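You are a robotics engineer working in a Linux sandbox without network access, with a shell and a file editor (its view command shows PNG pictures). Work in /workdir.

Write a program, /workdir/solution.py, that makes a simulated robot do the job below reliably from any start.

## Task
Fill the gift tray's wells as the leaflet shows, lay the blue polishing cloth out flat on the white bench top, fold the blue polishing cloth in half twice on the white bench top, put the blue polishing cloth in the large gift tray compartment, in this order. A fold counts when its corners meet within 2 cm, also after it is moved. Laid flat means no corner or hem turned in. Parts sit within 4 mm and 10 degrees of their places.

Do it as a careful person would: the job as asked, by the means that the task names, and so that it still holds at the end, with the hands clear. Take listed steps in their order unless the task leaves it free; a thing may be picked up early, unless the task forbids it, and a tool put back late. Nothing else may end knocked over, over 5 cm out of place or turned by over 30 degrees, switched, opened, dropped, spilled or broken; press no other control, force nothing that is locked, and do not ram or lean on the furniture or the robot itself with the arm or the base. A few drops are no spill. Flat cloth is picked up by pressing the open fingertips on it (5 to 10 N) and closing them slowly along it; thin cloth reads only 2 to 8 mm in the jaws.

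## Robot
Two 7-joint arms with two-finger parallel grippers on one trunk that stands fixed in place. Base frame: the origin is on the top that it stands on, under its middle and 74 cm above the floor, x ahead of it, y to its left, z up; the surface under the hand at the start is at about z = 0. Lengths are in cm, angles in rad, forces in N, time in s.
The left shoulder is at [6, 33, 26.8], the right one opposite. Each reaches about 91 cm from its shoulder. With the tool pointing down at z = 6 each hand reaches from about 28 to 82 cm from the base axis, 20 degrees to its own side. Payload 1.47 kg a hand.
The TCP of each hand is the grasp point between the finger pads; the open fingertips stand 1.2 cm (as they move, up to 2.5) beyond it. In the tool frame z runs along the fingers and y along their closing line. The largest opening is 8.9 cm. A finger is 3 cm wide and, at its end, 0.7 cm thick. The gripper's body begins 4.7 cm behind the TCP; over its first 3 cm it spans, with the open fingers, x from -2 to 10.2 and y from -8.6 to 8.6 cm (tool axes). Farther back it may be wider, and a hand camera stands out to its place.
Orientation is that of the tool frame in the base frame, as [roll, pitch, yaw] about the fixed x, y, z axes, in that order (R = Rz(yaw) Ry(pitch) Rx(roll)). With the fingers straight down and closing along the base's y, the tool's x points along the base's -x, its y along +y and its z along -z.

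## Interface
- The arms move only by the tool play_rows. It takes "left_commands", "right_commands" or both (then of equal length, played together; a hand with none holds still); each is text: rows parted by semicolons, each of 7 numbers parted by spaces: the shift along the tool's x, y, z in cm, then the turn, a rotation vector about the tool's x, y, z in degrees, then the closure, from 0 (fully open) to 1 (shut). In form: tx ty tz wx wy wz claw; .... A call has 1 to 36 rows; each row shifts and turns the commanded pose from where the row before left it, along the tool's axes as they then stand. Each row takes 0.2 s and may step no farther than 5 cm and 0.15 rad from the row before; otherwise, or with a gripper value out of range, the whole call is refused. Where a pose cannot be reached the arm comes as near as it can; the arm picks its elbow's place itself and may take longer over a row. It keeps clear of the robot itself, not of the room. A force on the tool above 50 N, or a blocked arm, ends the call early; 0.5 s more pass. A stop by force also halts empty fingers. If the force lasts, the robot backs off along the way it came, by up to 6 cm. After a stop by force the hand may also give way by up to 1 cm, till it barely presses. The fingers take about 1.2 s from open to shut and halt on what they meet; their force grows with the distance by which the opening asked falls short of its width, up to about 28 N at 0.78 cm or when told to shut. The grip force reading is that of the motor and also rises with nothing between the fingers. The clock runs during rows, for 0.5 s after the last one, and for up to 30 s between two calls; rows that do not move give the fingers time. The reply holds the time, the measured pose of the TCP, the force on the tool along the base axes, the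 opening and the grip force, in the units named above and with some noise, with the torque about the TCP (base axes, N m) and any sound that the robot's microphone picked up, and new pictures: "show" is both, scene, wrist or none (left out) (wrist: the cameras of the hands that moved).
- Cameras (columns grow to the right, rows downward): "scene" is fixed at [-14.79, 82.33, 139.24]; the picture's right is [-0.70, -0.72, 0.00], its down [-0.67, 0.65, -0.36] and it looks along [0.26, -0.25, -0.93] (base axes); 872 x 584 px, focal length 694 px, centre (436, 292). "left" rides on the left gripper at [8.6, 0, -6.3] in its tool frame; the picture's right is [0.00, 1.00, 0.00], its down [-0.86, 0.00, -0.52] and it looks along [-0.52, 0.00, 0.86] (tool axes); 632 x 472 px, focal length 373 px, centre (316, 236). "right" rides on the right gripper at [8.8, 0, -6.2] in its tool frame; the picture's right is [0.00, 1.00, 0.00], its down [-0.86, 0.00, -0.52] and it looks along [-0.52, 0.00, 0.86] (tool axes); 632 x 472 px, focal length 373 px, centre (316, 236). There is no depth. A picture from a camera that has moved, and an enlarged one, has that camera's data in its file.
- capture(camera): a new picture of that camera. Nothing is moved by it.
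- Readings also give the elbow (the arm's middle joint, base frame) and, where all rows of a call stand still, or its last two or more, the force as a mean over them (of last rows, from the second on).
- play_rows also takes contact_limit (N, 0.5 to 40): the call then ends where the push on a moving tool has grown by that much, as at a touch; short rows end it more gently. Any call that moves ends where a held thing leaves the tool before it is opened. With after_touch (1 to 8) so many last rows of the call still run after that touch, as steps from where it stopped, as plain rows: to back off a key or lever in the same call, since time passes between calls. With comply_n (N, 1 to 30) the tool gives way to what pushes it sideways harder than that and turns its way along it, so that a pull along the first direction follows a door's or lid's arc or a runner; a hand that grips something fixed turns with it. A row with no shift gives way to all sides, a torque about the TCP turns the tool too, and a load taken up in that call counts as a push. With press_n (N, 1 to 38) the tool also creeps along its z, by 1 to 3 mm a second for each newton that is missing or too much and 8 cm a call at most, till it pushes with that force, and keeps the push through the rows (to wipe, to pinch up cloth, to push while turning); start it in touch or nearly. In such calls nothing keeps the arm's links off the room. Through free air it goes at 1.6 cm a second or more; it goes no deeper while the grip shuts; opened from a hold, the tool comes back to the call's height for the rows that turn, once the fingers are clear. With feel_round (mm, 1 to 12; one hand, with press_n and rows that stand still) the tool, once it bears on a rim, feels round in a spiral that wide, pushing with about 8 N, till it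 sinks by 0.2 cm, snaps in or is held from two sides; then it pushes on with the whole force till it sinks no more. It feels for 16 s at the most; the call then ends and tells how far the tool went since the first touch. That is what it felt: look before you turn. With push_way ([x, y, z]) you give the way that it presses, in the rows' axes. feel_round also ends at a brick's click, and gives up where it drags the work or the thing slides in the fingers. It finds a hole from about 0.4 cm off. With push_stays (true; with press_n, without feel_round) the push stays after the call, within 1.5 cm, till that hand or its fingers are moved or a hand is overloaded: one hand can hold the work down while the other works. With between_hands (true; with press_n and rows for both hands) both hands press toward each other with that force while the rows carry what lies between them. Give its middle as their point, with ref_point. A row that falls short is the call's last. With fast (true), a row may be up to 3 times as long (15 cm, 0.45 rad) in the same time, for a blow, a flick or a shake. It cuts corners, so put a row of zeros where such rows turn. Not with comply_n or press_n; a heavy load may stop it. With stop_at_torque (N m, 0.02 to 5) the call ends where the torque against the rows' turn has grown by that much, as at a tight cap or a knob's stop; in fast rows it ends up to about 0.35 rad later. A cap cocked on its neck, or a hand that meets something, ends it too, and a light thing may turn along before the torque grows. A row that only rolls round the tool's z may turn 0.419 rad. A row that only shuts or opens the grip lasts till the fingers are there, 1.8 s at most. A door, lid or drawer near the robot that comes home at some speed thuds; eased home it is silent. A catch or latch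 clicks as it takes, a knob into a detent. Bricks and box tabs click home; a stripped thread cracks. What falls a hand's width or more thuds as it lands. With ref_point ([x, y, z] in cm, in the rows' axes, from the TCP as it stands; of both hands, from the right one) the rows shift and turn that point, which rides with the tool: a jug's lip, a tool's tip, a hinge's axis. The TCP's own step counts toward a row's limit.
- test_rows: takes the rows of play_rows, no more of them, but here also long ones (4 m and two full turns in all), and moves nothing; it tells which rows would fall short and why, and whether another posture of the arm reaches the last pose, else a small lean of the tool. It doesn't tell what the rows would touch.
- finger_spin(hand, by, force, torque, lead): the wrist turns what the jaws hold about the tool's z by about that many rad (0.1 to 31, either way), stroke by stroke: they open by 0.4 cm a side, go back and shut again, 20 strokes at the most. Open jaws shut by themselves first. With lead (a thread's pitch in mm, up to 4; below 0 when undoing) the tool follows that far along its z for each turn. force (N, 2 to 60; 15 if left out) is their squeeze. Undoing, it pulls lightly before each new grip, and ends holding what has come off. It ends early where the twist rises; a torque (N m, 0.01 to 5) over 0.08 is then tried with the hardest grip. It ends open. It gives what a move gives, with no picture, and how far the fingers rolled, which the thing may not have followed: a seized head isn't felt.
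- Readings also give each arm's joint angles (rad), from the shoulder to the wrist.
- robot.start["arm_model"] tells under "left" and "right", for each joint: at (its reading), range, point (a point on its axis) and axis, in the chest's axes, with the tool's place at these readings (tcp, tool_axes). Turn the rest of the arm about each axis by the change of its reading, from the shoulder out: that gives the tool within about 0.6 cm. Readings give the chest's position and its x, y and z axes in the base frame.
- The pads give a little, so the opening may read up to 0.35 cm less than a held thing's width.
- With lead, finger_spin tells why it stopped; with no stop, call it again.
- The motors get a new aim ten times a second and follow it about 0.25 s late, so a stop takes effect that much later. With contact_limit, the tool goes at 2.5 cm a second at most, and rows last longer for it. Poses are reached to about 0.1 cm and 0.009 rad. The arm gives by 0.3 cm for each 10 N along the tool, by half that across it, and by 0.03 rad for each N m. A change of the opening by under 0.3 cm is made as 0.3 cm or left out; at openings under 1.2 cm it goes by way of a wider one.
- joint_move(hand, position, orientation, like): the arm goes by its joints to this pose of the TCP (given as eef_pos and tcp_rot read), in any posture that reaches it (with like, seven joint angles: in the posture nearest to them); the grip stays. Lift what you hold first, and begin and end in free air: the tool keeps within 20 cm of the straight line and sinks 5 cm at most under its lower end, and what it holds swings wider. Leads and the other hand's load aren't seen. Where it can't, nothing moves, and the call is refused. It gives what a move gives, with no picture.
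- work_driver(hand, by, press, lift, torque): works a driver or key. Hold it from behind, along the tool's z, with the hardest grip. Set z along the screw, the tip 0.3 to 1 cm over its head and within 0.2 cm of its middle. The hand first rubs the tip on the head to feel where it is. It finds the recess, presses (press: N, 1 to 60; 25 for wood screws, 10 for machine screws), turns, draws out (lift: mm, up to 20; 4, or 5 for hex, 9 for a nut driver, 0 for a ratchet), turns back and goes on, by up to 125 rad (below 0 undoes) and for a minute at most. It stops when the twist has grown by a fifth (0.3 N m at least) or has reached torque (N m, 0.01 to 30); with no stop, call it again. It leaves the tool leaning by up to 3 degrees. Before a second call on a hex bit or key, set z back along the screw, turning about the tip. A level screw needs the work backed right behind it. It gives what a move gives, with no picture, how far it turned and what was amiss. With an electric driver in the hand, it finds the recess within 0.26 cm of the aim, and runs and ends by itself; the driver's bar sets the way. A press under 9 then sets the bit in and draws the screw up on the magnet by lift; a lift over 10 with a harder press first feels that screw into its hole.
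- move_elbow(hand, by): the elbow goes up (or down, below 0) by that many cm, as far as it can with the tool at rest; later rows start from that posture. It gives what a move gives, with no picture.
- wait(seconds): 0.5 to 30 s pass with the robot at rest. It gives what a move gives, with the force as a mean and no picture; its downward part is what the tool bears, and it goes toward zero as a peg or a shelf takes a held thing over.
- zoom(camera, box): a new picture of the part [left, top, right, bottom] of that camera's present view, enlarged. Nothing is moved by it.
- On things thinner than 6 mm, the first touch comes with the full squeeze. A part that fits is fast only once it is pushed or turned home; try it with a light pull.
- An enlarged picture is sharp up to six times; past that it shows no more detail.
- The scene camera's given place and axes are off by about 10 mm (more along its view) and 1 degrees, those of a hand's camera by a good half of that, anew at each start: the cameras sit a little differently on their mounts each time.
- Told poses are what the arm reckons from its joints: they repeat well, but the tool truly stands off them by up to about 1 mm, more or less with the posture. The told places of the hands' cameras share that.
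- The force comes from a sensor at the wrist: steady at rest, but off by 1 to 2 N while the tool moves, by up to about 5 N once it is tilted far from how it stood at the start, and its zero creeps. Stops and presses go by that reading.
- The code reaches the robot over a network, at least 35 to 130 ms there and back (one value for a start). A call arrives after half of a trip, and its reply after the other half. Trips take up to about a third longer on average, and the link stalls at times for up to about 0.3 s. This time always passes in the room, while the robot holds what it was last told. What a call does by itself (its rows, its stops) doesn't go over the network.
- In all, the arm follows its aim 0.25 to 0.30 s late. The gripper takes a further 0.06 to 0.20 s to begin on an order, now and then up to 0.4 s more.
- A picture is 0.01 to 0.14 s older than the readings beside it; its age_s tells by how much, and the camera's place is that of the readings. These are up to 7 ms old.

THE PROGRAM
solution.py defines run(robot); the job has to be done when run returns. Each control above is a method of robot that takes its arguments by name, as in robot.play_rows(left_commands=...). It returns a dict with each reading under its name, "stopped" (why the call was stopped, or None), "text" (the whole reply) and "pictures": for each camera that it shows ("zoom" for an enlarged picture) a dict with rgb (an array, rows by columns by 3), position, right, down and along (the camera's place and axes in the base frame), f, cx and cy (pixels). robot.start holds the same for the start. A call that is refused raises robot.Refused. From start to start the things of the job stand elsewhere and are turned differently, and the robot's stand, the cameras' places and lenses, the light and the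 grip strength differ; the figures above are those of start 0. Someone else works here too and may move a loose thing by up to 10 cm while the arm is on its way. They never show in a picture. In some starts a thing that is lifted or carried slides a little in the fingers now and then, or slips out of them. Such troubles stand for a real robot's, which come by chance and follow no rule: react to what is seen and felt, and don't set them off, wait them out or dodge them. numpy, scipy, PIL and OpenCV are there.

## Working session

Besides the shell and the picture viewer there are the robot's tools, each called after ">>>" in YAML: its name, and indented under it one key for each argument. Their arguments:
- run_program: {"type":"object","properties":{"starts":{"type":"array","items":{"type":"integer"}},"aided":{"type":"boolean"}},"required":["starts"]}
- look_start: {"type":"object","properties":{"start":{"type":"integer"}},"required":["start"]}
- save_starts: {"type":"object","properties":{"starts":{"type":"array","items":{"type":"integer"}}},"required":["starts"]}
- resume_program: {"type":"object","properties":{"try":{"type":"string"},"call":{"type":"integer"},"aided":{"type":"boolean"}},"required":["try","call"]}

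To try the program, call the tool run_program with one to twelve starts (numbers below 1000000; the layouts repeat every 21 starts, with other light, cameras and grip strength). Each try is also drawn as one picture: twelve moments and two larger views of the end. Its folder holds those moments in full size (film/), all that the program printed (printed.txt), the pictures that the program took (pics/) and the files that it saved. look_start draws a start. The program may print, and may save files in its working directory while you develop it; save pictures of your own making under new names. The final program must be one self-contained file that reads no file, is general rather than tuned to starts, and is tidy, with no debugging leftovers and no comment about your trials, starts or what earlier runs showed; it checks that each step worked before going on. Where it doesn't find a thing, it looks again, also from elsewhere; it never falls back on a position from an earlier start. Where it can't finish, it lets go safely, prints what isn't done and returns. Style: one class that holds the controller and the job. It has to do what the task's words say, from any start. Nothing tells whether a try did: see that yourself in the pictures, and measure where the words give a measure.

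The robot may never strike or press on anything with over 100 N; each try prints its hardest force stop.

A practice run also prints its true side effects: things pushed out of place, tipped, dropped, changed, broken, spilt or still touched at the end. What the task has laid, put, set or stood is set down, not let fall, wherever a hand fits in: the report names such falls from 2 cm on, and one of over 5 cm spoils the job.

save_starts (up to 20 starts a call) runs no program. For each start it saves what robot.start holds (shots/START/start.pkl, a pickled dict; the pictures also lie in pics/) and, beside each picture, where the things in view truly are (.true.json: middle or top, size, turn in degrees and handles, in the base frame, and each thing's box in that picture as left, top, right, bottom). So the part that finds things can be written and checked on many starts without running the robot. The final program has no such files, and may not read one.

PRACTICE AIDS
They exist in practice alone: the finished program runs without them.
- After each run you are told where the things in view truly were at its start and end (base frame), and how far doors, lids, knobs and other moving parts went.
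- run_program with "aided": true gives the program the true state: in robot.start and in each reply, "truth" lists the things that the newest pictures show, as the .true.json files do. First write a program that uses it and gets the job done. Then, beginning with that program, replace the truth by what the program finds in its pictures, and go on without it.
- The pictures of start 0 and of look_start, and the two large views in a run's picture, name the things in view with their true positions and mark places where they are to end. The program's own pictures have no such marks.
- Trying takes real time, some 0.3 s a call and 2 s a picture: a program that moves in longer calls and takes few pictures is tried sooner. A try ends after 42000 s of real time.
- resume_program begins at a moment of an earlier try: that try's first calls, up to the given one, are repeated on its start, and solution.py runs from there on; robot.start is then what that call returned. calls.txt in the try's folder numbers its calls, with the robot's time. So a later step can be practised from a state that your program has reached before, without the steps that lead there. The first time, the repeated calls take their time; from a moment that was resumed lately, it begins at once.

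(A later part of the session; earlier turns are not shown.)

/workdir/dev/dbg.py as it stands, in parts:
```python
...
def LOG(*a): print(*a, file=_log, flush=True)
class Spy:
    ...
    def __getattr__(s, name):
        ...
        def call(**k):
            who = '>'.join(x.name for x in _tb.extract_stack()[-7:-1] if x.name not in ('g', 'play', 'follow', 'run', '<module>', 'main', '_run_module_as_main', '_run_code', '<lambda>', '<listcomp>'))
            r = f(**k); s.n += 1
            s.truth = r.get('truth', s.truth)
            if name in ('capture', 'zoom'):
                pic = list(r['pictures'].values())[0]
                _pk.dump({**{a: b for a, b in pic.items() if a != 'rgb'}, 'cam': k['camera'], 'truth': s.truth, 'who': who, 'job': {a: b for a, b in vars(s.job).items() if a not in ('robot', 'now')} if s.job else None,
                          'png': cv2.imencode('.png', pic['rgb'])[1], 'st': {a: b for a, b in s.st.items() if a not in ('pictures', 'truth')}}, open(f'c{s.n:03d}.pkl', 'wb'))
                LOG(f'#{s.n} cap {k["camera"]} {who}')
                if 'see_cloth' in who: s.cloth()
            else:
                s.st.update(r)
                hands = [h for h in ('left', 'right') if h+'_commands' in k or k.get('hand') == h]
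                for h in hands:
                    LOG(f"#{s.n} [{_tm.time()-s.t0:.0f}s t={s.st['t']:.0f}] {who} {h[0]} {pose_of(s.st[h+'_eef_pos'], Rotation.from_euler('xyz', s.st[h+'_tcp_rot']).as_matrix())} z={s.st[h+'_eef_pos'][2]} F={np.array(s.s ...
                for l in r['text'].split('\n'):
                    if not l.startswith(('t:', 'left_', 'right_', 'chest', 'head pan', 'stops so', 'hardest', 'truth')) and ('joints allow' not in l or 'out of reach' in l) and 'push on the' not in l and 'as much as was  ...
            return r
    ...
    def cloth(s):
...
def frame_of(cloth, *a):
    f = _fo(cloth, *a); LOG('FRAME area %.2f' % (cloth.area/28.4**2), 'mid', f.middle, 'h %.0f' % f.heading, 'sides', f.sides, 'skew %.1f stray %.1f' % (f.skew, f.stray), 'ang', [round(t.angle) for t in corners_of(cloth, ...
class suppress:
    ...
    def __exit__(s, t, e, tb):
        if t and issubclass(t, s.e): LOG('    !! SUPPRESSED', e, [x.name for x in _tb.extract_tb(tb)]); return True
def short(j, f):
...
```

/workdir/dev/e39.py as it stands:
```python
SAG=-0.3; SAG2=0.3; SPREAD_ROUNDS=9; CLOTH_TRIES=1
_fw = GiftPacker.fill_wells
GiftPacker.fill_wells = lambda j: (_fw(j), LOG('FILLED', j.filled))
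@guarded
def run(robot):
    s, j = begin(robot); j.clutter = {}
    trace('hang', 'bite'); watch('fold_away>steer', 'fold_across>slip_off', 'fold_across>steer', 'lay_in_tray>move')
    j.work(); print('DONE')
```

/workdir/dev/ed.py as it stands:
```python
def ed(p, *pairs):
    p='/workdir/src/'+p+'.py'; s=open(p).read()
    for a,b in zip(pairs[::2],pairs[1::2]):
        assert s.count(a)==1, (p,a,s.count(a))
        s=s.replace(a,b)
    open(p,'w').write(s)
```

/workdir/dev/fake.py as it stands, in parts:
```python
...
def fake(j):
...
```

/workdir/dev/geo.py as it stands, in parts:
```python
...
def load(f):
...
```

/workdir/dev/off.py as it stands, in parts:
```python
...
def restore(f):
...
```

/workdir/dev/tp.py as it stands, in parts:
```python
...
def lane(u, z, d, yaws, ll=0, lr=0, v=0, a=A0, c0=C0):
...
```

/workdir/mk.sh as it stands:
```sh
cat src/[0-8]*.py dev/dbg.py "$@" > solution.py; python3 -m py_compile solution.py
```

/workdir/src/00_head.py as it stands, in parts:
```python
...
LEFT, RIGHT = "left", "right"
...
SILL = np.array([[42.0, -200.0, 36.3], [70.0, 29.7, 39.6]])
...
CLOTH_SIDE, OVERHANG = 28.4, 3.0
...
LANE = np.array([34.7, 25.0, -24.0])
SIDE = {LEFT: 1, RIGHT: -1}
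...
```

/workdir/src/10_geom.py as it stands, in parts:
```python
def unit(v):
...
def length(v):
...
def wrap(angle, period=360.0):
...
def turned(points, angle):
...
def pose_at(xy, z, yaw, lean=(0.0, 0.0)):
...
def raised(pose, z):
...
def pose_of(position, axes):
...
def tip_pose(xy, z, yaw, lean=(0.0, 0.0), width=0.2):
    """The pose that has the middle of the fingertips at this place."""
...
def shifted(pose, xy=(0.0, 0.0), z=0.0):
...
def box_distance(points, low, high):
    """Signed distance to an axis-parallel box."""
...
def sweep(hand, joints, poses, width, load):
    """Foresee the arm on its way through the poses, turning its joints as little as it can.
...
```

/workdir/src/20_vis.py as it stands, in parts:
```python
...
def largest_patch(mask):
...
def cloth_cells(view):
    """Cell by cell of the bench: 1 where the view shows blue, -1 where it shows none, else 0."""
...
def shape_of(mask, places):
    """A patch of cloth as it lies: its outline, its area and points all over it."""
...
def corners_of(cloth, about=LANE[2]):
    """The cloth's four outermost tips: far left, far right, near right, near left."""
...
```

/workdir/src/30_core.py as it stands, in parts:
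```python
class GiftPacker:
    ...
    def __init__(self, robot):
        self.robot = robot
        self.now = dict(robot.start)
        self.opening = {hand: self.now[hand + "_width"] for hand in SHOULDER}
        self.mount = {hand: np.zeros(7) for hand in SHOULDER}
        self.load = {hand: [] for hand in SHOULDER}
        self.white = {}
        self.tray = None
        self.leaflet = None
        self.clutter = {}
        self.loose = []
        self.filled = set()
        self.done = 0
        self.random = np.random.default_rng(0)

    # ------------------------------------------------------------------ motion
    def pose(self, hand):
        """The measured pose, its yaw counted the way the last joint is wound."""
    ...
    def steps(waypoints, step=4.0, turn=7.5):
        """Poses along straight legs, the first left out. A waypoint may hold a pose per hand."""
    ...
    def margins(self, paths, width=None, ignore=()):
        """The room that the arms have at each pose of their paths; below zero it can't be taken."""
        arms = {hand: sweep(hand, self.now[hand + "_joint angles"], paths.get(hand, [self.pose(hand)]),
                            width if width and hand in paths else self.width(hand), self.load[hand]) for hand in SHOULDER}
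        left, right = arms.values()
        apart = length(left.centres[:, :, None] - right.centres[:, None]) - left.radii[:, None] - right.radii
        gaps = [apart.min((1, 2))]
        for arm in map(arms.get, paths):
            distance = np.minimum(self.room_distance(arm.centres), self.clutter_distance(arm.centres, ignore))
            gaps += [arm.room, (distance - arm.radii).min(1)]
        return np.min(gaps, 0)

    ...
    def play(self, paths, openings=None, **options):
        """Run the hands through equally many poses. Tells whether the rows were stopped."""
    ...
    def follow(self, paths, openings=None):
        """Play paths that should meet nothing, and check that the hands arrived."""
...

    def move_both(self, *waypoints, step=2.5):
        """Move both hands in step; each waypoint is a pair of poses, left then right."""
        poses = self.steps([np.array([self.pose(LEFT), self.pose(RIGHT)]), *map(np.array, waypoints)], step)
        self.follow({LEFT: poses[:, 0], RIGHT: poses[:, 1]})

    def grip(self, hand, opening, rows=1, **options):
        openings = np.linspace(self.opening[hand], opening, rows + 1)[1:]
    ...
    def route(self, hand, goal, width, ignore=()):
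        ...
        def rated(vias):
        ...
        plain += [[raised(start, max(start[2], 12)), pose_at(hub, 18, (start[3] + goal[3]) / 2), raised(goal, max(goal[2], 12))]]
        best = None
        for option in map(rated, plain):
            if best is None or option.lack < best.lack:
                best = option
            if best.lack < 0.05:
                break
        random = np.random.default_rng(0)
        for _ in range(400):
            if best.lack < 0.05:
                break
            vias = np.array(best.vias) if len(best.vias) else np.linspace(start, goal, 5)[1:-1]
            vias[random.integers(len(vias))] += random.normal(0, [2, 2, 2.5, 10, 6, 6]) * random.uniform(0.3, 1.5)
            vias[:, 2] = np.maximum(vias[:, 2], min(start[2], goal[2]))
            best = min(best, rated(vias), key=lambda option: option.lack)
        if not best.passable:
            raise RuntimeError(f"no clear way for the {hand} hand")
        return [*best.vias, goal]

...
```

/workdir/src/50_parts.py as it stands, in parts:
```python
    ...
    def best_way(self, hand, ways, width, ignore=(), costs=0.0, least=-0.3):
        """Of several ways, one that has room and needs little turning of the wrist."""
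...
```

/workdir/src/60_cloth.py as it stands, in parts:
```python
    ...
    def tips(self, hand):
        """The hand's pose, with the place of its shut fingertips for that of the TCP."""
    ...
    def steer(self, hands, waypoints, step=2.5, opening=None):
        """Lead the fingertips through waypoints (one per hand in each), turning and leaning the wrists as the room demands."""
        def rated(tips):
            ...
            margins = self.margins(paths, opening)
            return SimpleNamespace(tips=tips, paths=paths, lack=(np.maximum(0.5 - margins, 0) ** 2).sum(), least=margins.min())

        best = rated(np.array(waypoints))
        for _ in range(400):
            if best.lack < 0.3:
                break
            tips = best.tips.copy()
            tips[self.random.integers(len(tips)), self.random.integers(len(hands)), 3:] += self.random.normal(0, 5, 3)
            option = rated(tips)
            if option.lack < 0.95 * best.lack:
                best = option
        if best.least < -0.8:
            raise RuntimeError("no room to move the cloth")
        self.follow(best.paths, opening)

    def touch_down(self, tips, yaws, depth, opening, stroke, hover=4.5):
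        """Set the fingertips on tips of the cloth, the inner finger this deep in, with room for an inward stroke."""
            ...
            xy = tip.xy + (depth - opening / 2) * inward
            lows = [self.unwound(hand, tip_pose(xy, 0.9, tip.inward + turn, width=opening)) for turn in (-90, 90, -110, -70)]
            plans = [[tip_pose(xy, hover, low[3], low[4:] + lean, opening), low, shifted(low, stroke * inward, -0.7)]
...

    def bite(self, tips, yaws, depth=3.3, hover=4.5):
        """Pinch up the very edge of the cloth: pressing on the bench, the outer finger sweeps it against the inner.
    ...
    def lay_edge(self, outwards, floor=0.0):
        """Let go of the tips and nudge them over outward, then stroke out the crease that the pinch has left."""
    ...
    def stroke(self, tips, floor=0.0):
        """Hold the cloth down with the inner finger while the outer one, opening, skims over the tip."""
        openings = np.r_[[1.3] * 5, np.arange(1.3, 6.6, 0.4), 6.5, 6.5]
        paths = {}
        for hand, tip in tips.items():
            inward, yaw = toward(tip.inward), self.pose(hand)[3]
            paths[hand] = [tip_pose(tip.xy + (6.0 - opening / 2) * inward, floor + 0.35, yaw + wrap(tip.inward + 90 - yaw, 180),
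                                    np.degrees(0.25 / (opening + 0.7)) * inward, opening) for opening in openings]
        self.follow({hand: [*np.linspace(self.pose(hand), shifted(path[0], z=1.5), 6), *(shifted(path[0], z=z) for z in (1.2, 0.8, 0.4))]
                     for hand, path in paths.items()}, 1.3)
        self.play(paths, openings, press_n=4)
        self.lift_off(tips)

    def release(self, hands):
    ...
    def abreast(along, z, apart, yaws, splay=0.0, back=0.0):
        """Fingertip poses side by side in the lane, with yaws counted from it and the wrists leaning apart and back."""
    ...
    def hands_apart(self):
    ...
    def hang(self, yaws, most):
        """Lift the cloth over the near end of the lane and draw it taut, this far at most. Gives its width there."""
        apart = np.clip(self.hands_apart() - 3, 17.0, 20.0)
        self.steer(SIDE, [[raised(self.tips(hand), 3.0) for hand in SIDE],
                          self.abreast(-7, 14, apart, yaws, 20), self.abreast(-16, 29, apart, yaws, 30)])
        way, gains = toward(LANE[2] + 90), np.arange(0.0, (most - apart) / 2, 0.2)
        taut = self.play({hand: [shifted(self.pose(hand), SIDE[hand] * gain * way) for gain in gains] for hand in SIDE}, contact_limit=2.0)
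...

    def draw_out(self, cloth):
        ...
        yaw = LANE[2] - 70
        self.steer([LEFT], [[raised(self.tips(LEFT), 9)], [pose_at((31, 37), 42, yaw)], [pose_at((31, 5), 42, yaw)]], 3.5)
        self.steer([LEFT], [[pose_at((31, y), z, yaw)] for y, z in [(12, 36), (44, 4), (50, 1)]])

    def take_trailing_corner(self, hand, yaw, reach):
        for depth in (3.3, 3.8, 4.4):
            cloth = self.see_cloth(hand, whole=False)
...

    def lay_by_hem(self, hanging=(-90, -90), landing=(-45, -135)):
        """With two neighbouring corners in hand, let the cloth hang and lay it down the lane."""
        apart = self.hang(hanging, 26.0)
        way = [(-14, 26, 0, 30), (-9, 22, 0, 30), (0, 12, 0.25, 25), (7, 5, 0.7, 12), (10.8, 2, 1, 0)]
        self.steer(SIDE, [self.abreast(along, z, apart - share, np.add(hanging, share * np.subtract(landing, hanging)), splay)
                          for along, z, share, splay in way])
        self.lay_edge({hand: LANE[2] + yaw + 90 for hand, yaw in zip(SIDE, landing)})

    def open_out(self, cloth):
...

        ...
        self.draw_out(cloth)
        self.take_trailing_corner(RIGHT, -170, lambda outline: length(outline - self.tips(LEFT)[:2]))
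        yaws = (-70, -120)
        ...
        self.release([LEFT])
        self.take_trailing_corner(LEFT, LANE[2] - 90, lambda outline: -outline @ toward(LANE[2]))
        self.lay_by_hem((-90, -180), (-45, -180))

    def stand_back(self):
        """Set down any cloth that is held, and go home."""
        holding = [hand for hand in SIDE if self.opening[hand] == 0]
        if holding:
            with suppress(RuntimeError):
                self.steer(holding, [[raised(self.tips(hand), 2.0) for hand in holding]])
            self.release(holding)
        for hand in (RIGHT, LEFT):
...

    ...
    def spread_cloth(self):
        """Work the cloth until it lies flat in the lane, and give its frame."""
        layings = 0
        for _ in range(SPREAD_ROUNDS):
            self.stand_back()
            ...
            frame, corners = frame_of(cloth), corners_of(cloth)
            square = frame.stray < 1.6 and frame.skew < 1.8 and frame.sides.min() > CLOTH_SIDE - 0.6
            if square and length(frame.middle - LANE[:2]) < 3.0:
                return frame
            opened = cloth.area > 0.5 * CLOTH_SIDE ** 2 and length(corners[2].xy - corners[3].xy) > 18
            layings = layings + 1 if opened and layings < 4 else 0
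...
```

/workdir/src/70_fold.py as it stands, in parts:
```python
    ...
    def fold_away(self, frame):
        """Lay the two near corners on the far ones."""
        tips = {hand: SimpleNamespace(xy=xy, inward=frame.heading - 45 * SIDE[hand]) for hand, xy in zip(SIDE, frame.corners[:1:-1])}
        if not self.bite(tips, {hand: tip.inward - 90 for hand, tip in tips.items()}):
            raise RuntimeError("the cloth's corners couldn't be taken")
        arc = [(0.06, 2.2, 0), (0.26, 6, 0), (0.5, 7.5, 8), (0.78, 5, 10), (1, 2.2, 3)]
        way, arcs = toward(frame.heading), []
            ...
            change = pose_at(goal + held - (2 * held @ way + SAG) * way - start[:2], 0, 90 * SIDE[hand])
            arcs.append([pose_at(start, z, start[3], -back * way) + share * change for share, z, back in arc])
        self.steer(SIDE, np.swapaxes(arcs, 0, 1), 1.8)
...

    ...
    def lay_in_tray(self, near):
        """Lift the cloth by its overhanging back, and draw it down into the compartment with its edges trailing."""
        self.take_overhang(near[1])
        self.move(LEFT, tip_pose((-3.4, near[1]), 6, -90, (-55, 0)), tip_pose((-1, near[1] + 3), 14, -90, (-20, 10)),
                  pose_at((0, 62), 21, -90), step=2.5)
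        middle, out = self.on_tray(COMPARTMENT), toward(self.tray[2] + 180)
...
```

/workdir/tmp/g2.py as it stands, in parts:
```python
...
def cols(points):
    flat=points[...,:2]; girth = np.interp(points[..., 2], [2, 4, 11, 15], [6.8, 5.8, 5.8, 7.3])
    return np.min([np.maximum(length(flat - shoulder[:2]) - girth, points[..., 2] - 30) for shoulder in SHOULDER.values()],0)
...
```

View /workdir/tmp/a.png

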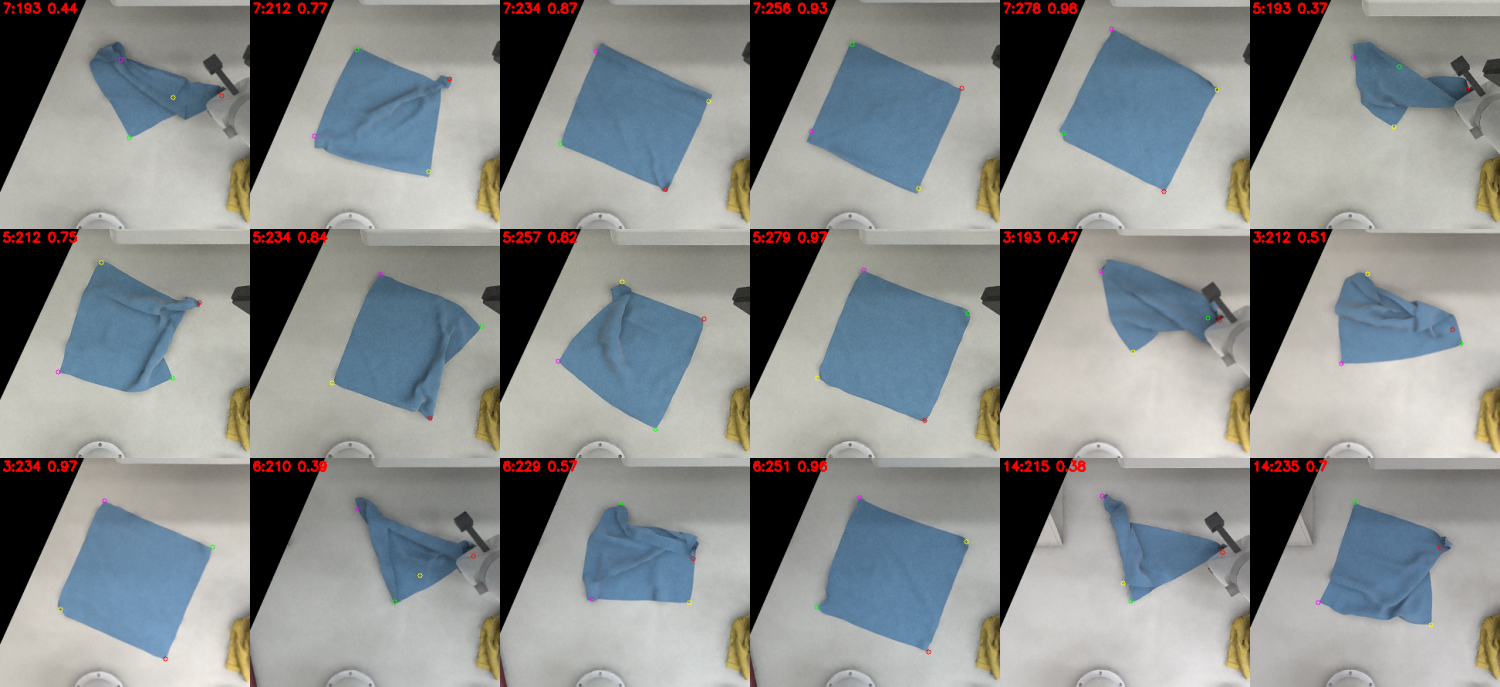

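```bash
cd /workdir && cat > dev/sh.py <<'E'
exec(open('/workdir/dev/off.py').read())
for d in sorted(glob.glob(f'/workdir/runs/{sys.argv[1]}')):
    for f in sorted(glob.glob(d+'/c*.pkl')):
        w=pickle.load(open(f,'rb'))['who']
        if 'see_cloth' not in w or 'see_folded' in w or 'trailing' in w: continue
        j,v=restore(f); cells,places=cloth_cells(v); m=largest_patch(cv2.morphologyEx(np.uint8(cells>0),cv2.MORPH_OPEN,np.ones((3,3))))
        if m.sum()*0.0144<0.88*28.4**2: continue
        c=shape_of(m,places); fr=frame_of(c); T=[t for t in v.truth or [] if 'polishing' in t['name']]
        out=[]
        for k,t in zip(fr.corners,corners_of(c)):
            u=unit(k-fr.middle); s='%.1f'%((k-t.xy)@u)
            if T: C=np.array(T[0]['own_corners']); i=length(C[:,:2]-k).argmin(); s+='/%.1f c%dz%.1f'%((k-C[i,:2])@u,i,C[i,2])
            out.append(s)
        print(d[14:17],d.split('start')[-1],f[-7:-4],T[0]['lies_open'] if T else '','a%.2f min%.1f sk%.1f st%.1f'%(c.area/28.4**2,fr.sides.min(),fr.skew,fr.stray),' | '.join(out))
E
python3 dev/sh.py '07[347]*'
```

```text
073 2 006 0.98 a1.02 min28.5 sk0.2 st1.6 0.8/0.5 c2z0.3 | 1.6/1.2 c1z0.1 | 0.3/-0.2 c0z0.1 | 1.2/1.1 c3z0.4
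073 2 034 0.99 a1.04 min28.9 sk0.3 st1.4 0.1/0.2 c3z1.2 | 0.7/0.4 c0z1.0 | 1.3/1.3 c1z1.2 | 0.6/0.5 c2z0.1
073 2 061 1.0 a1.05 min28.7 sk1.0 st0.8 0.0/-0.3 c2z0.4 | 0.8/0.3 c1z0.1 | 0.7/0.3 c0z0.1 | 0.5/0.3 c3z0.3
074 2 006 0.98 a1.02 min28.5 sk0.2 st1.6 0.8/0.5 c2z0.3 | 1.6/1.2 c1z0.1 | 0.3/-0.2 c0z0.1 | 1.2/1.1 c3z0.4
074 2 038 0.98 a1.03 min28.6 sk0.4 st1.3 0.7/0.8 c3z1.6 | 0.8/0.4 c0z0.3 | 1.3/1.1 c1z0.8 | 0.6/0.5 c2z0.1
074 2 069 0.99 a1.04 min29.0 sk0.4 st1.4 0.4/0.3 c2z0.3 | 1.1/0.6 c1z0.1 | 0.8/0.4 c0z0.2 | 1.4/1.1 c3z0.1
074 2 101 0.99 a1.04 min28.9 sk1.4 st0.8 0.4/0.6 c3z1.3 | 0.1/-0.2 c0z0.7 | 0.8/0.8 c1z1.1 | 0.7/0.5 c2z0.1
074 2 132 0.99 a1.04 min28.8 sk1.2 st1.1 0.7/0.2 c2z0.1 | 0.7/0.3 c1z0.1 | 0.2/-0.2 c0z0.1 | 1.0/0.7 c3z0.1
077 0 350 0.88 a0.94 min22.7 sk3.0 st1.5 1.5/1.4 c3z0.2 | 0.5/3.4 c0z2.3 | 0.8/1.4 c1z0.9 | 1.1/1.2 c2z0.1
077 0 372 0.97 a1.03 min28.4 sk0.1 st0.9 0.7/0.4 c2z0.1 | 0.6/0.3 c1z0.1 | -0.1/-0.0 c0z0.7 | 0.7/1.0 c3z1.0
077 1 403 0.85 a0.90 min23.6 sk0.9 st2.0 2.0/2.3 c3z1.2 | -0.0/0.7 c0z1.2 | 0.5/0.2 c1z0.4 | 0.8/0.5 c2z0.1
077 1 425 0.95 a1.01 min27.7 sk0.4 st2.9 0.7/0.7 c2z0.6 | 0.4/0.5 c1z0.8 | 0.7/1.0 c0z0.1 | 2.7/4.1 c3z0.1
077 1 447 0.94 a1.01 min28.1 sk2.5 st1.1 0.9/1.3 c3z1.6 | 0.4/0.5 c0z1.5 | 0.4/0.2 c1z0.6 | 1.1/0.8 c2z0.1
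077 1 469 0.95 a1.01 min27.6 sk0.2 st3.0 0.3/0.4 c2z0.7 | 0.5/0.5 c1z0.7 | 0.1/0.6 c0z0.1 | 2.6/4.8 c3z0.1
077 14 257 0.97 a1.02 min28.3 sk0.7 st1.0 0.7/0.8 c2z0.8 | 0.6/0.2 c3z0.1 | -0.1/-0.6 c0z0.4 | 0.3/-0.1 c1z0.1
077 3 234 0.97 a1.04 min28.7 sk0.3 st1.2 0.5/0.4 c2z0.2 | 0.4/-0.2 c1z0.1 | 0.2/0.0 c0z0.1 | 1.2/1.5 c3z0.8
077 4 433 0.91 a0.97 min26.0 sk0.1 st1.7 1.4/3.2 c3z2.0 | 0.1/-0.1 c2z0.8 | 0.5/0.1 c1z0.1 | 0.1/0.2 c0z1.4
077 4 455 0.95 a1.00 min28.4 sk0.9 st2.4 0.6/0.2 c0z0.1 | 0.1/0.1 c1z1.1 | 0.3/-0.1 c2z0.1 | 2.1/3.8 c3z0.1
077 5 234 0.84 a0.88 min23.4 sk3.3 st2.3 0.9/0.9 c2z0.8 | 1.5/1.1 c1z0.1 | -1.3/-1.0 c0z1.7 | 0.5/0.3 c3z0.1
077 5 279 0.97 a1.02 min28.2 sk0.9 st0.9 0.6/0.6 c2z0.7 | 0.7/0.9 c1z1.3 | 0.6/0.5 c0z1.2 | 0.9/0.7 c3z0.1
077 6 251 0.96 a1.01 min28.2 sk0.3 st1.2 0.3/0.2 c2z0.9 | 0.5/0.6 c3z0.7 | 0.2/-0.2 c0z0.8 | 0.5/0.4 c1z0.6
077 7 234 0.87 a0.91 min25.2 sk0.6 st0.6 0.1/1.4 c2z0.6 | 0.0/1.1 c3z0.1 | 0.0/0.4 c0z1.9 | 0.5/0.2 c1z0.1
077 7 256 0.93 a0.98 min26.3 sk0.7 st0.6 0.6/0.9 c1z1.4 | 0.4/-0.0 c0z0.1 | 0.4/1.1 c3z0.1 | 0.0/1.7 c2z0.1
077 7 278 0.98 a1.04 min28.8 sk0.6 st1.2 0.4/0.1 c2z0.6 | 0.6/0.6 c3z1.9 | 0.3/0.0 c0z0.6 | 1.0/1.8 c1z0.1
```

```bash
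cd /workdir && cp -r src src_077 && cat > tmp/ed1.py <<'E'
exec(open('/workdir/dev/ed.py').read())
ed('30_core',
"[2, 4, 11, 15], [6.8, 5.8, 5.8, 7.3]", "[2, 4, 7, 15], [6.8, 5.8, 5.8, 7.3]",
"""            gaps += [arm.room, (distance - arm.radii).min(1)]
""","""            sill = (box_distance(arm.centres, *SILL) - arm.radii - 0.5).min(1)
            gaps += [arm.room, (distance - arm.radii).min(1), 3 * sill]
""",
'''    def move_both(self, *waypoints, step=2.5):
        """Move both hands in step; each waypoint is a pair of poses, left then right."""
        poses = self.steps([np.array([self.pose(LEFT), self.pose(RIGHT)]), *map(np.array, waypoints)], step)
        self.follow({LEFT: poses[:, 0], RIGHT: poses[:, 1]})

''','',
"        random = np.random.default_rng(0)\n        for _ in range(400):","        for _ in range(400):",
"vias[random.integers(len(vias))] += random.normal(0, [2, 2, 2.5, 10, 6, 6]) * random.uniform(0.3, 1.5)",
"vias[self.random.integers(len(vias))] += self.random.normal(0, [2, 2, 2.5, 10, 6, 6]) * self.random.uniform(0.3, 1.5)")
ed('60_cloth',
"for turn in (-90, 90, -110, -70)]","for turn in (-90, 90, -100, -110, -70)]",
"""            paths[hand] = [tip_pose(tip.xy + (6.0 - opening / 2) * inward, floor + 0.35, yaw + wrap(tip.inward + 90 - yaw, 180),
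                                    np.degrees(0.25 / (opening + 0.7)) * inward, opening) for opening in openings]
        self.follow({hand: [*np.linspace(self.pose(hand), shifted(path[0], z=1.5), 6), *(shifted(path[0], z=z) for z in (1.2, 0.8, 0.4))]
                     for hand, path in paths.items()}, 1.3)
        self.play(paths, openings, press_n=4)
""","""            ways = [[tip_pose(tip.xy + (6.0 - opening / 2) * inward, floor + z, yaw + wrap(tip.inward + 90 - yaw, 180),
                              turned([np.degrees(0.25 / (opening + 0.7)), aside], tip.inward), opening)
                     for z, opening in [(1.8, 1.3), (0.75, 1.3), *((0.35, opening) for opening in openings)]] for aside in asides]
            paths[hand] = self.best_way(hand, ways, 4.0, costs=0.5 * abs(asides), least=-0.7)
        self.follow({hand: [*np.linspace(self.pose(hand), path[0], 6), *np.linspace(*path[:2], 4)] for hand, path in paths.items()}, 1.3)
        self.play({hand: path[2:] for hand, path in paths.items()}, openings, press_n=4)
""",
"""6.5, 6.5]
        paths = {}""","""6.5, 6.5]
        asides, paths = np.array([0, 3, -3, 6, -6]), {}""",
"""        self.steer(SIDE, [[raised(self.tips(hand), 3.0) for hand in SIDE],
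                          self.abreast(-7, 14, apart, yaws, 20), self.abreast(-16, 29, apart, yaws, 30)])
""","""        lift = [[raised(self.tips(hand), 3.0) for hand in SIDE], self.abreast(-7, 14, apart, yaws, 20)]
        self.steer(SIDE, lift * (self.tips(LEFT)[2] < 14).item() + [self.abreast(-16, 29, apart, yaws, 30)])
        for hand in SIDE:
            if abs(self.now[hand + "_joint angles"][2]) > 0.9:
                self.now.update(self.robot.move_elbow(hand=hand, by=30))
""",
"""[pose_at((31, 37), 42, yaw)], [pose_at((31, 5), 42, yaw)]], 3.5)
        self.steer([LEFT], [[pose_at((31, y), z, yaw)] for y, z in [(12, 36), (44, 4), (50, 1)]])""",
"""[pose_at((31, 37), 42, yaw)], [pose_at((32, 5), 42, yaw)]], 3.5)
        self.steer([LEFT], [[pose_at((33, y), z, yaw)] for y, z in [(9, 36), (42, 4), (48, 1)]])""",
"""    def take_trailing_corner(self, hand, yaw, reach):
        for depth in (3.3, 3.8, 4.4):""","""    def take_trailing_corner(self, hand, yaw, depths, reach):
        for depth in depths:""",
"self.take_trailing_corner(RIGHT, -170, lambda","self.take_trailing_corner(RIGHT, -170, (4.2, 4.9, 5.6), lambda",
"self.take_trailing_corner(LEFT, LANE[2] - 90, lambda","self.take_trailing_corner(LEFT, LANE[2] - 90, (3.3, 3.8, 4.4), lambda",
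'''    def lay_by_hem(self, hanging=(-90, -90), landing=(-45, -135)):
        """With two neighbouring corners in hand, let the cloth hang and lay it down the lane."""
        apart = self.hang(hanging, 26.0)
        way = [(-14, 26, 0, 30), (-9, 22, 0, 30), (0, 12, 0.25, 25), (7, 5, 0.7, 12), (10.8, 2, 1, 0)]
        self.steer(SIDE, [self.abreast(along, z, apart - share, np.add(hanging, share * np.subtract(landing, hanging)), splay)
                          for along, z, share, splay in way])
        self.lay_edge({hand: LANE[2] + yaw + 90 for hand, yaw in zip(SIDE, landing)})
''','''    def lay_by_hem(self, twists=(0,)):
        """With two neighbouring corners in hand, let the cloth hang and lay it down the lane.

        Of these twists of the right hand, the one that gives the hem its greatest length leaves it untwisted.
        """
        widths = [self.hang((-90, twist - 90), 26.0) for twist in twists]
        apart, twist = max(zip(widths, twists))
        if twist != twists[-1]:
            apart = self.hang((-90, twist - 90), 26.0)
        way = [(-14, 26, 0, 30), (-9, 22, 0, 30), (0, 12, 0.25, 25), (7, 5, 0.7, 12), (10.8, 2, 1, 0)]
        self.steer(SIDE, [self.abreast(along, z, apart - share, (45 * share - 90, twist - 45 * share - 90), splay)
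                          for along, z, share, splay in way])
        if twist:
            self.release([RIGHT])
        self.lay_edge({hand: LANE[2] + 45 * SIDE[hand] for hand in ([LEFT] if twist else SIDE)})
''',
"self.lay_by_hem((-90, -180), (-45, -180))","self.lay_by_hem((-130, 0))",
'''        """Set down any cloth that is held, and go home."""
        holding = [hand for hand in SIDE if self.opening[hand] == 0]
        if holding:
            with suppress(RuntimeError):
                self.steer(holding, [[raised(self.tips(hand), 2.0) for hand in holding]])
''','''        """Lay any cloth that is held down the lane, and go home."""
        holding = [hand for hand in SIDE if self.opening[hand] == 0]
        if any(self.tips(hand)[2] > 4 for hand in holding):
            ends = dict(zip(SIDE, self.abreast(9, 2, np.clip(self.hands_apart() - 2, 17, 24), (-70, -130))))
            self.steer(holding, [[ends[hand] for hand in holding]])
        if holding:
''',
'''        """Work the cloth until it lies flat in the lane, and give its frame."""
        layings = 0
''','''        """Work the cloth until it lies flat in the lane, and give its frame."""
        layings, stroked = 0, False
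''',
'''            square = frame.stray < 1.6 and frame.skew < 1.8 and frame.sides.min() > CLOTH_SIDE - 0.6
            if square and length(frame.middle - LANE[:2]) < 3.0:
                return frame
''','''            square = frame.skew < 1.8 and frame.sides.min() > CLOTH_SIDE - 0.6 and length(frame.middle - LANE[:2]) < 3.0
            blunt = {hand: tip for hand, tip in near_corners(frame).items() if length(cloth.outline - tip.xy).min() > 0.8}
            if square and frame.stray < 1.3 and (stroked or not blunt):
                return frame
            stroked = square and frame.stray < 1.9 and bool(blunt) and not stroked
            if stroked:
                self.touch_down(blunt, {LEFT: -160, RIGHT: -200}, 6.0, 1.3, -3.0)
                self.stroke(blunt)
                continue
''')
ed('70_fold',
"        tips = {hand: SimpleNamespace(xy=xy, inward=frame.heading - 45 * SIDE[hand]) for hand, xy in zip(SIDE, frame.corners[:1:-1])}\n","        tips = near_corners(frame)\n",
"[(0.06, 2.2, 0), (0.26, 6, 0), (0.5, 7.5, 8), (0.78, 5, 10), (1, 2.2, 3)]","[(0.06, 2.2, 0, 3), (0.26, 6.3, 0, 15), (0.5, 10.5, 4, 25), (0.78, 6.8, 10, 17), (1, 2.2, 3, 0)]",
"[pose_at(start, z, start[3], -back * way) + share * change for share, z, back in arc])","[pose_at(start, z, start[3], turned([-back, SIDE[hand] * splay], frame.heading)) + share * change\n                         for share, z, back, splay in arc])",
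"""tip_pose((-3.4, near[1]), 6, -90, (-55, 0)), tip_pose((-1, near[1] + 3), 14, -90, (-20, 10)),
                  pose_at((0, 62), 21, -90)""","""tip_pose((-3, near[1]), 6, -90, (-55, 0)), tip_pose((2, near[1] + 3), 14, -90, (-20, 14)),
                  pose_at((7, 62), 21, -90)""")
open('/workdir/src/20_vis.py','a').write('''

def near_corners(frame):
    """The corners of the frame's near side, each under the hand that serves it."""
    return {hand: SimpleNamespace(xy=xy, inward=frame.heading - 45 * SIDE[hand]) for hand, xy in zip(SIDE, frame.corners[:1:-1])}
''')
s=open('/workdir/dev/dbg.py').read()
s=s.replace("""                for l in r['text']""","""                for h in hands if s.job else []:
                    a = sweep(h, s.st[h+'_joint angles'], [pose_of(s.st[h+'_eef_pos'], Rotation.from_euler('xyz', s.st[h+'_tcp_rot']).as_matrix())], 1, [])
                    d = (box_distance(a.centres, *SILL)-a.radii).min()
                    if d < 0.35: LOG('    !! NEAR SILL %.2f' % d, h, who[-30:])
                for l in r['text']""")
s+='''class RuntimeError(RuntimeError):
    def __init__(s, *a): super().__init__(*a); LOG('    !! RAISE', *a, '>'.join(x.name for x in _tb.extract_stack()[-6:-1] if x.name != 'g'))
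'''
s=s.replace("LOG('    !! SUPPRESSED', e, [x.name for x in _tb.extract_tb(tb)]); ","").replace("'ang', [round(t.angle) for t in corners_of(cloth, *a)])","'blunt', length(cloth.outline-f.corners[:,None]).min(1))")
open('/workdir/dev/dbg.py','w').write(s)
E
python3 tmp/ed1.py; tail -c 300 src/20_vis.py; cat tmp/f1.py
```

```text
          stray=max(gaps.min(0).max(), gaps.min(1).max()))


def near_corners(frame):
    """The corners of the frame's near side, each under the hand that serves it."""
    return {hand: SimpleNamespace(xy=xy, inward=frame.heading - 45 * SIDE[hand]) for hand, xy in zip(SIDE, frame.corners[:1:-1])}
exec(open('/workdir/dev/off.py').read()); exec(open('/workdir/dev/fake.py').read())
SAG=0.4; SAG2=0.3
j,v=restore('/workdir/runs/066_start2/c006.pkl'); fake(j)
def sq(c,a,w,h):
    X=np.dstack(np.meshgrid(np.arange(-20,70,.12),np.arange(-10,90,.12))); m=np.uint8((abs(turned(X-c,-a))<[w/2,h/2]).all(-1)); return shape_of(m,X)
j.rest=lambda *a:0
j.stand_back(); j.fold_away(frame_of(sq(LANE[:2],-24,28.8,28.8))); j.stand_back()
Q=[sq([27.4,50.3],0,28.8,14.4),sq([7,50.3],0,28.8,14.4),sq([14.2,50.3],0,14.4,14.4),sq([-0.2,50.3],0,14.4,14.4)]
def see(hand=LEFT,whole=True,first=()):
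    j.go_home(hand); j.travel(hand,np.array([*first,*LOOKOUTS[hand]][0],float)); j.go_home(hand); return Q.pop(0)
j.see_cloth=see
j.fold_across(*j.slide_to_edge(frame_of(sq(in_lane(7),-24,14.4,28.8),-114))); j.lay_in_tray(j.slide_to_edge(j.see_pack((14,53),0))[0])
```

```bash
cd /workdir && cat > tmp/f3.py <<'E'
exec(open('/workdir/dev/off.py').read()); exec(open('/workdir/dev/fake.py').read())
SAG=-0.3; SAG2=0.3
j,v=restore('/workdir/runs/077_start4/c455.pkl'); fake(j)
def sq(c,a,w,h):
    X=np.dstack(np.meshgrid(np.arange(-20,70,.12),np.arange(-10,90,.12))); m=np.uint8((abs(turned(X-c,-a))<[w/2,h/2]).all(-1)); return shape_of(m,X)
j.rest=lambda *a:0
j.stand_back(); c=sq([34.8,22.7],-22,28.8,28.8); f=frame_of(c)
b=near_corners(f); j.touch_down(b, {LEFT: -160, RIGHT: -200}, 6.0, 1.3, -3.0); j.stroke(b); j.stand_back()
j.fold_away(f); j.stand_back()
j.bite(b, {hand: LANE[2] - 90 - 45 * SIDE[hand] for hand in SIDE}); W=[25,22,25]; h=j.hang; j.hang=lambda *a:(h(*a),W.pop(0))[1]
j.lay_by_hem((-130,0)); j.stand_back(); j.lay_in_tray(np.array([-7.4,46.7]))
E
python3 tmp/f3.py 2>&1 | grep -v _gh | tr -s ' '
```

```text
0s touch_down>travel m=1.2 [ 29 36 7 -157 0 0]
0s touch_down>travel m=4.5 [ 21 17 7 -247 0 0]
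0s touch_down m=0.3 [ 29 36 3 -157 0 0] [ 21 17 3 -247 0 0]
0s touch_down m=0.5 [ 29 36 2 -157 0 0] [ 21 17 3 -247 0 0]
0s stroke m=0.9 [ 29 36 3 -157 3 -7] [ 21 17 3 -247 7 3]
0s stroke m=0.7 [ 28 39 2 -157 1 -2] [ 19 16 2 -247 2 1]
0s stroke>lift_off>steer m=0.3 [ 28 39 7 -157 4 16] [ 19 15 7 -247 9 -16]
0s touch_down>travel m=0.8 [ 27 40 7 -157 0 0]
0s touch_down>travel m=1.5 [ 17 15 7 -67 0 0]
0s fold_away>bite>touch_down m=0.2 [ 27 40 3 -157 0 0] [ 17 15 3 -67 0 0]
0s fold_away>bite>touch_down m=0.3 [ 27 40 2 -157 0 0] [ 17 15 2 -67 0 0]
0s fold_away>bite m=0.6 [ 28 38 2 -157 0 0] [ 19 16 2 -67 0 0]
1s fold_away>steer m=0.1 [ 51 30 5 -66 -5 6] [ 42 7 5 -157 -3 1]
0s fold_away>lay_edge m=0.0 [ 51 30 5 -66 -5 6] [ 42 7 5 -157 -3 1]
1s fold_away>lay_edge>steer m=0.2 [ 50 29 5 -41 8 20] [ 41 8 5 -146 -6 0]
0s fold_away>lay_edge>stroke m=-0.3 [ 49 29 4 -67 -7 -3] [ 41 9 4 -157 -3 7]
0s fold_away>lay_edge>stroke m=0.5 [ 52 30 3 -67 -2 -1] [ 42 6 3 -157 -1 2]
0s stroke>lift_off>steer m=0.2 [ 51 30 7 -67 -12 14] [ 42 6 7 -157 -16 -8]
0s touch_down>travel m=0.8 [ 27 40 7 -157 0 0]
0s touch_down>travel m=1.5 [ 17 15 7 -67 0 0]
0s bite>touch_down m=0.2 [ 27 40 3 -157 0 0] [ 17 15 3 -67 0 0]
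0s bite>touch_down m=0.3 [ 27 40 2 -157 0 0] [ 17 15 2 -67 0 0]
0s bite m=0.6 [ 28 38 2 -157 0 0] [ 19 16 2 -67 0 0]
0s <lambda>>hang>steer m=0.3 [ 25 42 31 -114 12 27] [ 16 21 31 -244 -12 -27]
0s lay_by_hem><lambda>>hang m=1.1 [ 26 44 31 -114 12 27] [ 14 19 31 -244 -12 -27]
0s <lambda>>hang>steer m=1.2 [ 25 42 31 -114 12 27] [ 16 21 31 -114 -12 -27]
0s lay_by_hem><lambda>>hang m=1.5 [ 26 44 31 -114 12 27] [ 14 19 31 -114 -12 -27]
0s <lambda>>hang>steer m=1.5 [ 25 42 31 -114 12 27] [ 16 21 31 -244 -12 -27]
0s lay_by_hem><lambda>>hang m=1.1 [ 26 44 31 -114 12 27] [ 14 19 31 -244 -12 -27]
0s lay_by_hem>steer m=0.2 [ 49 32 5 -69 0 0] [ 40 10 5 -289 0 0]
0s lay_by_hem>release m=0.4 [ 40 10 5 -289 0 0]
0s release>lift_off>steer m=0.5 [ 39 9 7 -289 -12 -13]
0s lay_by_hem>lay_edge m=0.2 [ 49 32 5 -69 0 0]
1s lay_by_hem>lay_edge>steer m=0.1 [ 48 31 4 -57 9 3]
0s lay_by_hem>lay_edge>stroke m=0.0 [ 48 31 3 -69 -6 -5]
0s lay_by_hem>lay_edge>stroke m=-0.4 [ 50 32 2 -69 -1 -4]
0s stroke>lift_off>steer m=0.5 [ 50 32 7 -69 -11 11]
0s take_overhang>travel m=3.3 [-14 47 9 -90 -60 0]
0s lay_in_tray>take_overhang m=7.8 [-14 47 2 -90 -78 0]
0s lay_in_tray>take_overhang m=7.8 [ -8 47 1 -90 -78 0]
0s lay_in_tray>take_overhang>grip m=7.8 [ -8 47 1 -90 -78 0]
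0s lay_in_tray>take_overhang>grip m=7.8 [ -8 47 1 -90 -78 0]
0s lay_in_tray m=3.7 [ 7 62 21 -90 0 0]
0s lay_in_tray m=6.8 [ 19 80 21 -86 0 0]
0s lay_in_tray m=-0.6 [ 3 79 4 -86 -38 -3]
0s lay_in_tray>slip_off m=-0.6 [ 0 79 10 -86 -38 -3]
0s pat>travel m=2.8 [ 5 75 8 -90 0 0]
0s lay_in_tray>pat>lower m=-1.9 [ 5 75 3 -90 0 0]
0s lay_in_tray>pat m=0.4 [ 5 75 8 -90 0 0]
0s pat>travel m=2.6 [ 4 83 8 -90 0 0]
0s lay_in_tray>pat>lower m=-1.9 [ 4 83 3 -90 0 0]
0s lay_in_tray>pat m=0.4 [ 4 83 8 -90 0 0]
0s pat>travel m=2.7 [ 14 85 8 -90 0 0]
0s lay_in_tray>pat>lower m=-1.9 [ 14 85 3 -90 0 0]
0s lay_in_tray>pat m=0.4 [ 14 85 8 -90 0 0]
```

```bash
cd /workdir && cat > tmp/ed2.py <<'E'
exec(open('/workdir/dev/ed.py').read())
ed('60_cloth',
"""            return SimpleNamespace(tips=tips, paths=paths, lack=(np.maximum(0.5 - margins, 0) ** 2).sum(), least=margins.min())
""","""            cost = (np.maximum(0.4 - margins, 0) ** 2).sum() + 0.01 * abs(tips - waypoints).sum()
            return SimpleNamespace(tips=tips, paths=paths, cost=cost, least=margins.min())
""",
"""            if best.lack < 0.3:
                break
            tips = best""","""            if best.least > 0:
                break
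            tips = best""",
"""self.random.normal(0, 5, 3)
            option = rated(tips)
            if option.lack < 0.95 * best.lack:
                best = option
""","""self.random.normal(0, [2, 4, 4])
            best = min(best, rated(tips), key=lambda option: option.cost)
""",
"[(1.8, 1.3), (0.75, 1.3),","[(1.6, 1.3), (0.75, 1.3),")
E
python3 tmp/ed2.py; python3 tmp/f3.py 2>&1 | grep -E 'steer|stroke' | tr -s ' '; sed -i 's/SPREAD_ROUNDS=9/SPREAD_ROUNDS=12/' dev/e39.py; sh mk.sh dev/e39.py
```

```text
0s stroke m=0.9 [ 29 36 3 -157 3 -7] [ 21 17 3 -247 7 3]
0s stroke m=0.7 [ 28 39 2 -157 1 -2] [ 19 16 2 -247 2 1]
0s stroke>lift_off>steer m=0.3 [ 28 39 7 -157 4 16] [ 19 15 7 -247 9 -16]
1s fold_away>steer m=0.1 [ 51 29 5 -66 -4 5] [ 42 7 5 -157 -3 1]
1s fold_away>lay_edge>steer m=0.1 [ 50 29 5 -59 5 8] [ 41 8 5 -153 -5 -3]
0s fold_away>lay_edge>stroke m=-0.3 [ 49 29 4 -67 -7 -3] [ 41 9 4 -157 -3 7]
0s fold_away>lay_edge>stroke m=0.5 [ 52 30 3 -67 -2 -1] [ 42 6 3 -157 -1 2]
0s stroke>lift_off>steer m=0.2 [ 51 30 7 -67 -12 14] [ 42 6 7 -157 -16 -8]
0s <lambda>>hang>steer m=0.3 [ 25 42 31 -114 12 27] [ 16 21 31 -244 -12 -27]
0s <lambda>>hang>steer m=1.2 [ 25 42 31 -114 12 27] [ 16 21 31 -114 -12 -27]
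0s <lambda>>hang>steer m=1.5 [ 25 42 31 -114 12 27] [ 16 21 31 -244 -12 -27]
0s lay_by_hem>steer m=0.2 [ 49 32 5 -69 0 0] [ 40 10 5 -289 0 0]
0s release>lift_off>steer m=0.5 [ 39 9 7 -289 -12 -13]
0s lay_by_hem>lay_edge>steer m=0.0 [ 48 31 4 -62 0 2]
0s lay_by_hem>lay_edge>stroke m=0.2 [ 48 31 3 -69 -6 -5]
0s lay_by_hem>lay_edge>stroke m=-0.4 [ 50 32 2 -69 -1 -4]
0s stroke>lift_off>steer m=0.2 [ 50 32 7 -69 -11 11]
```

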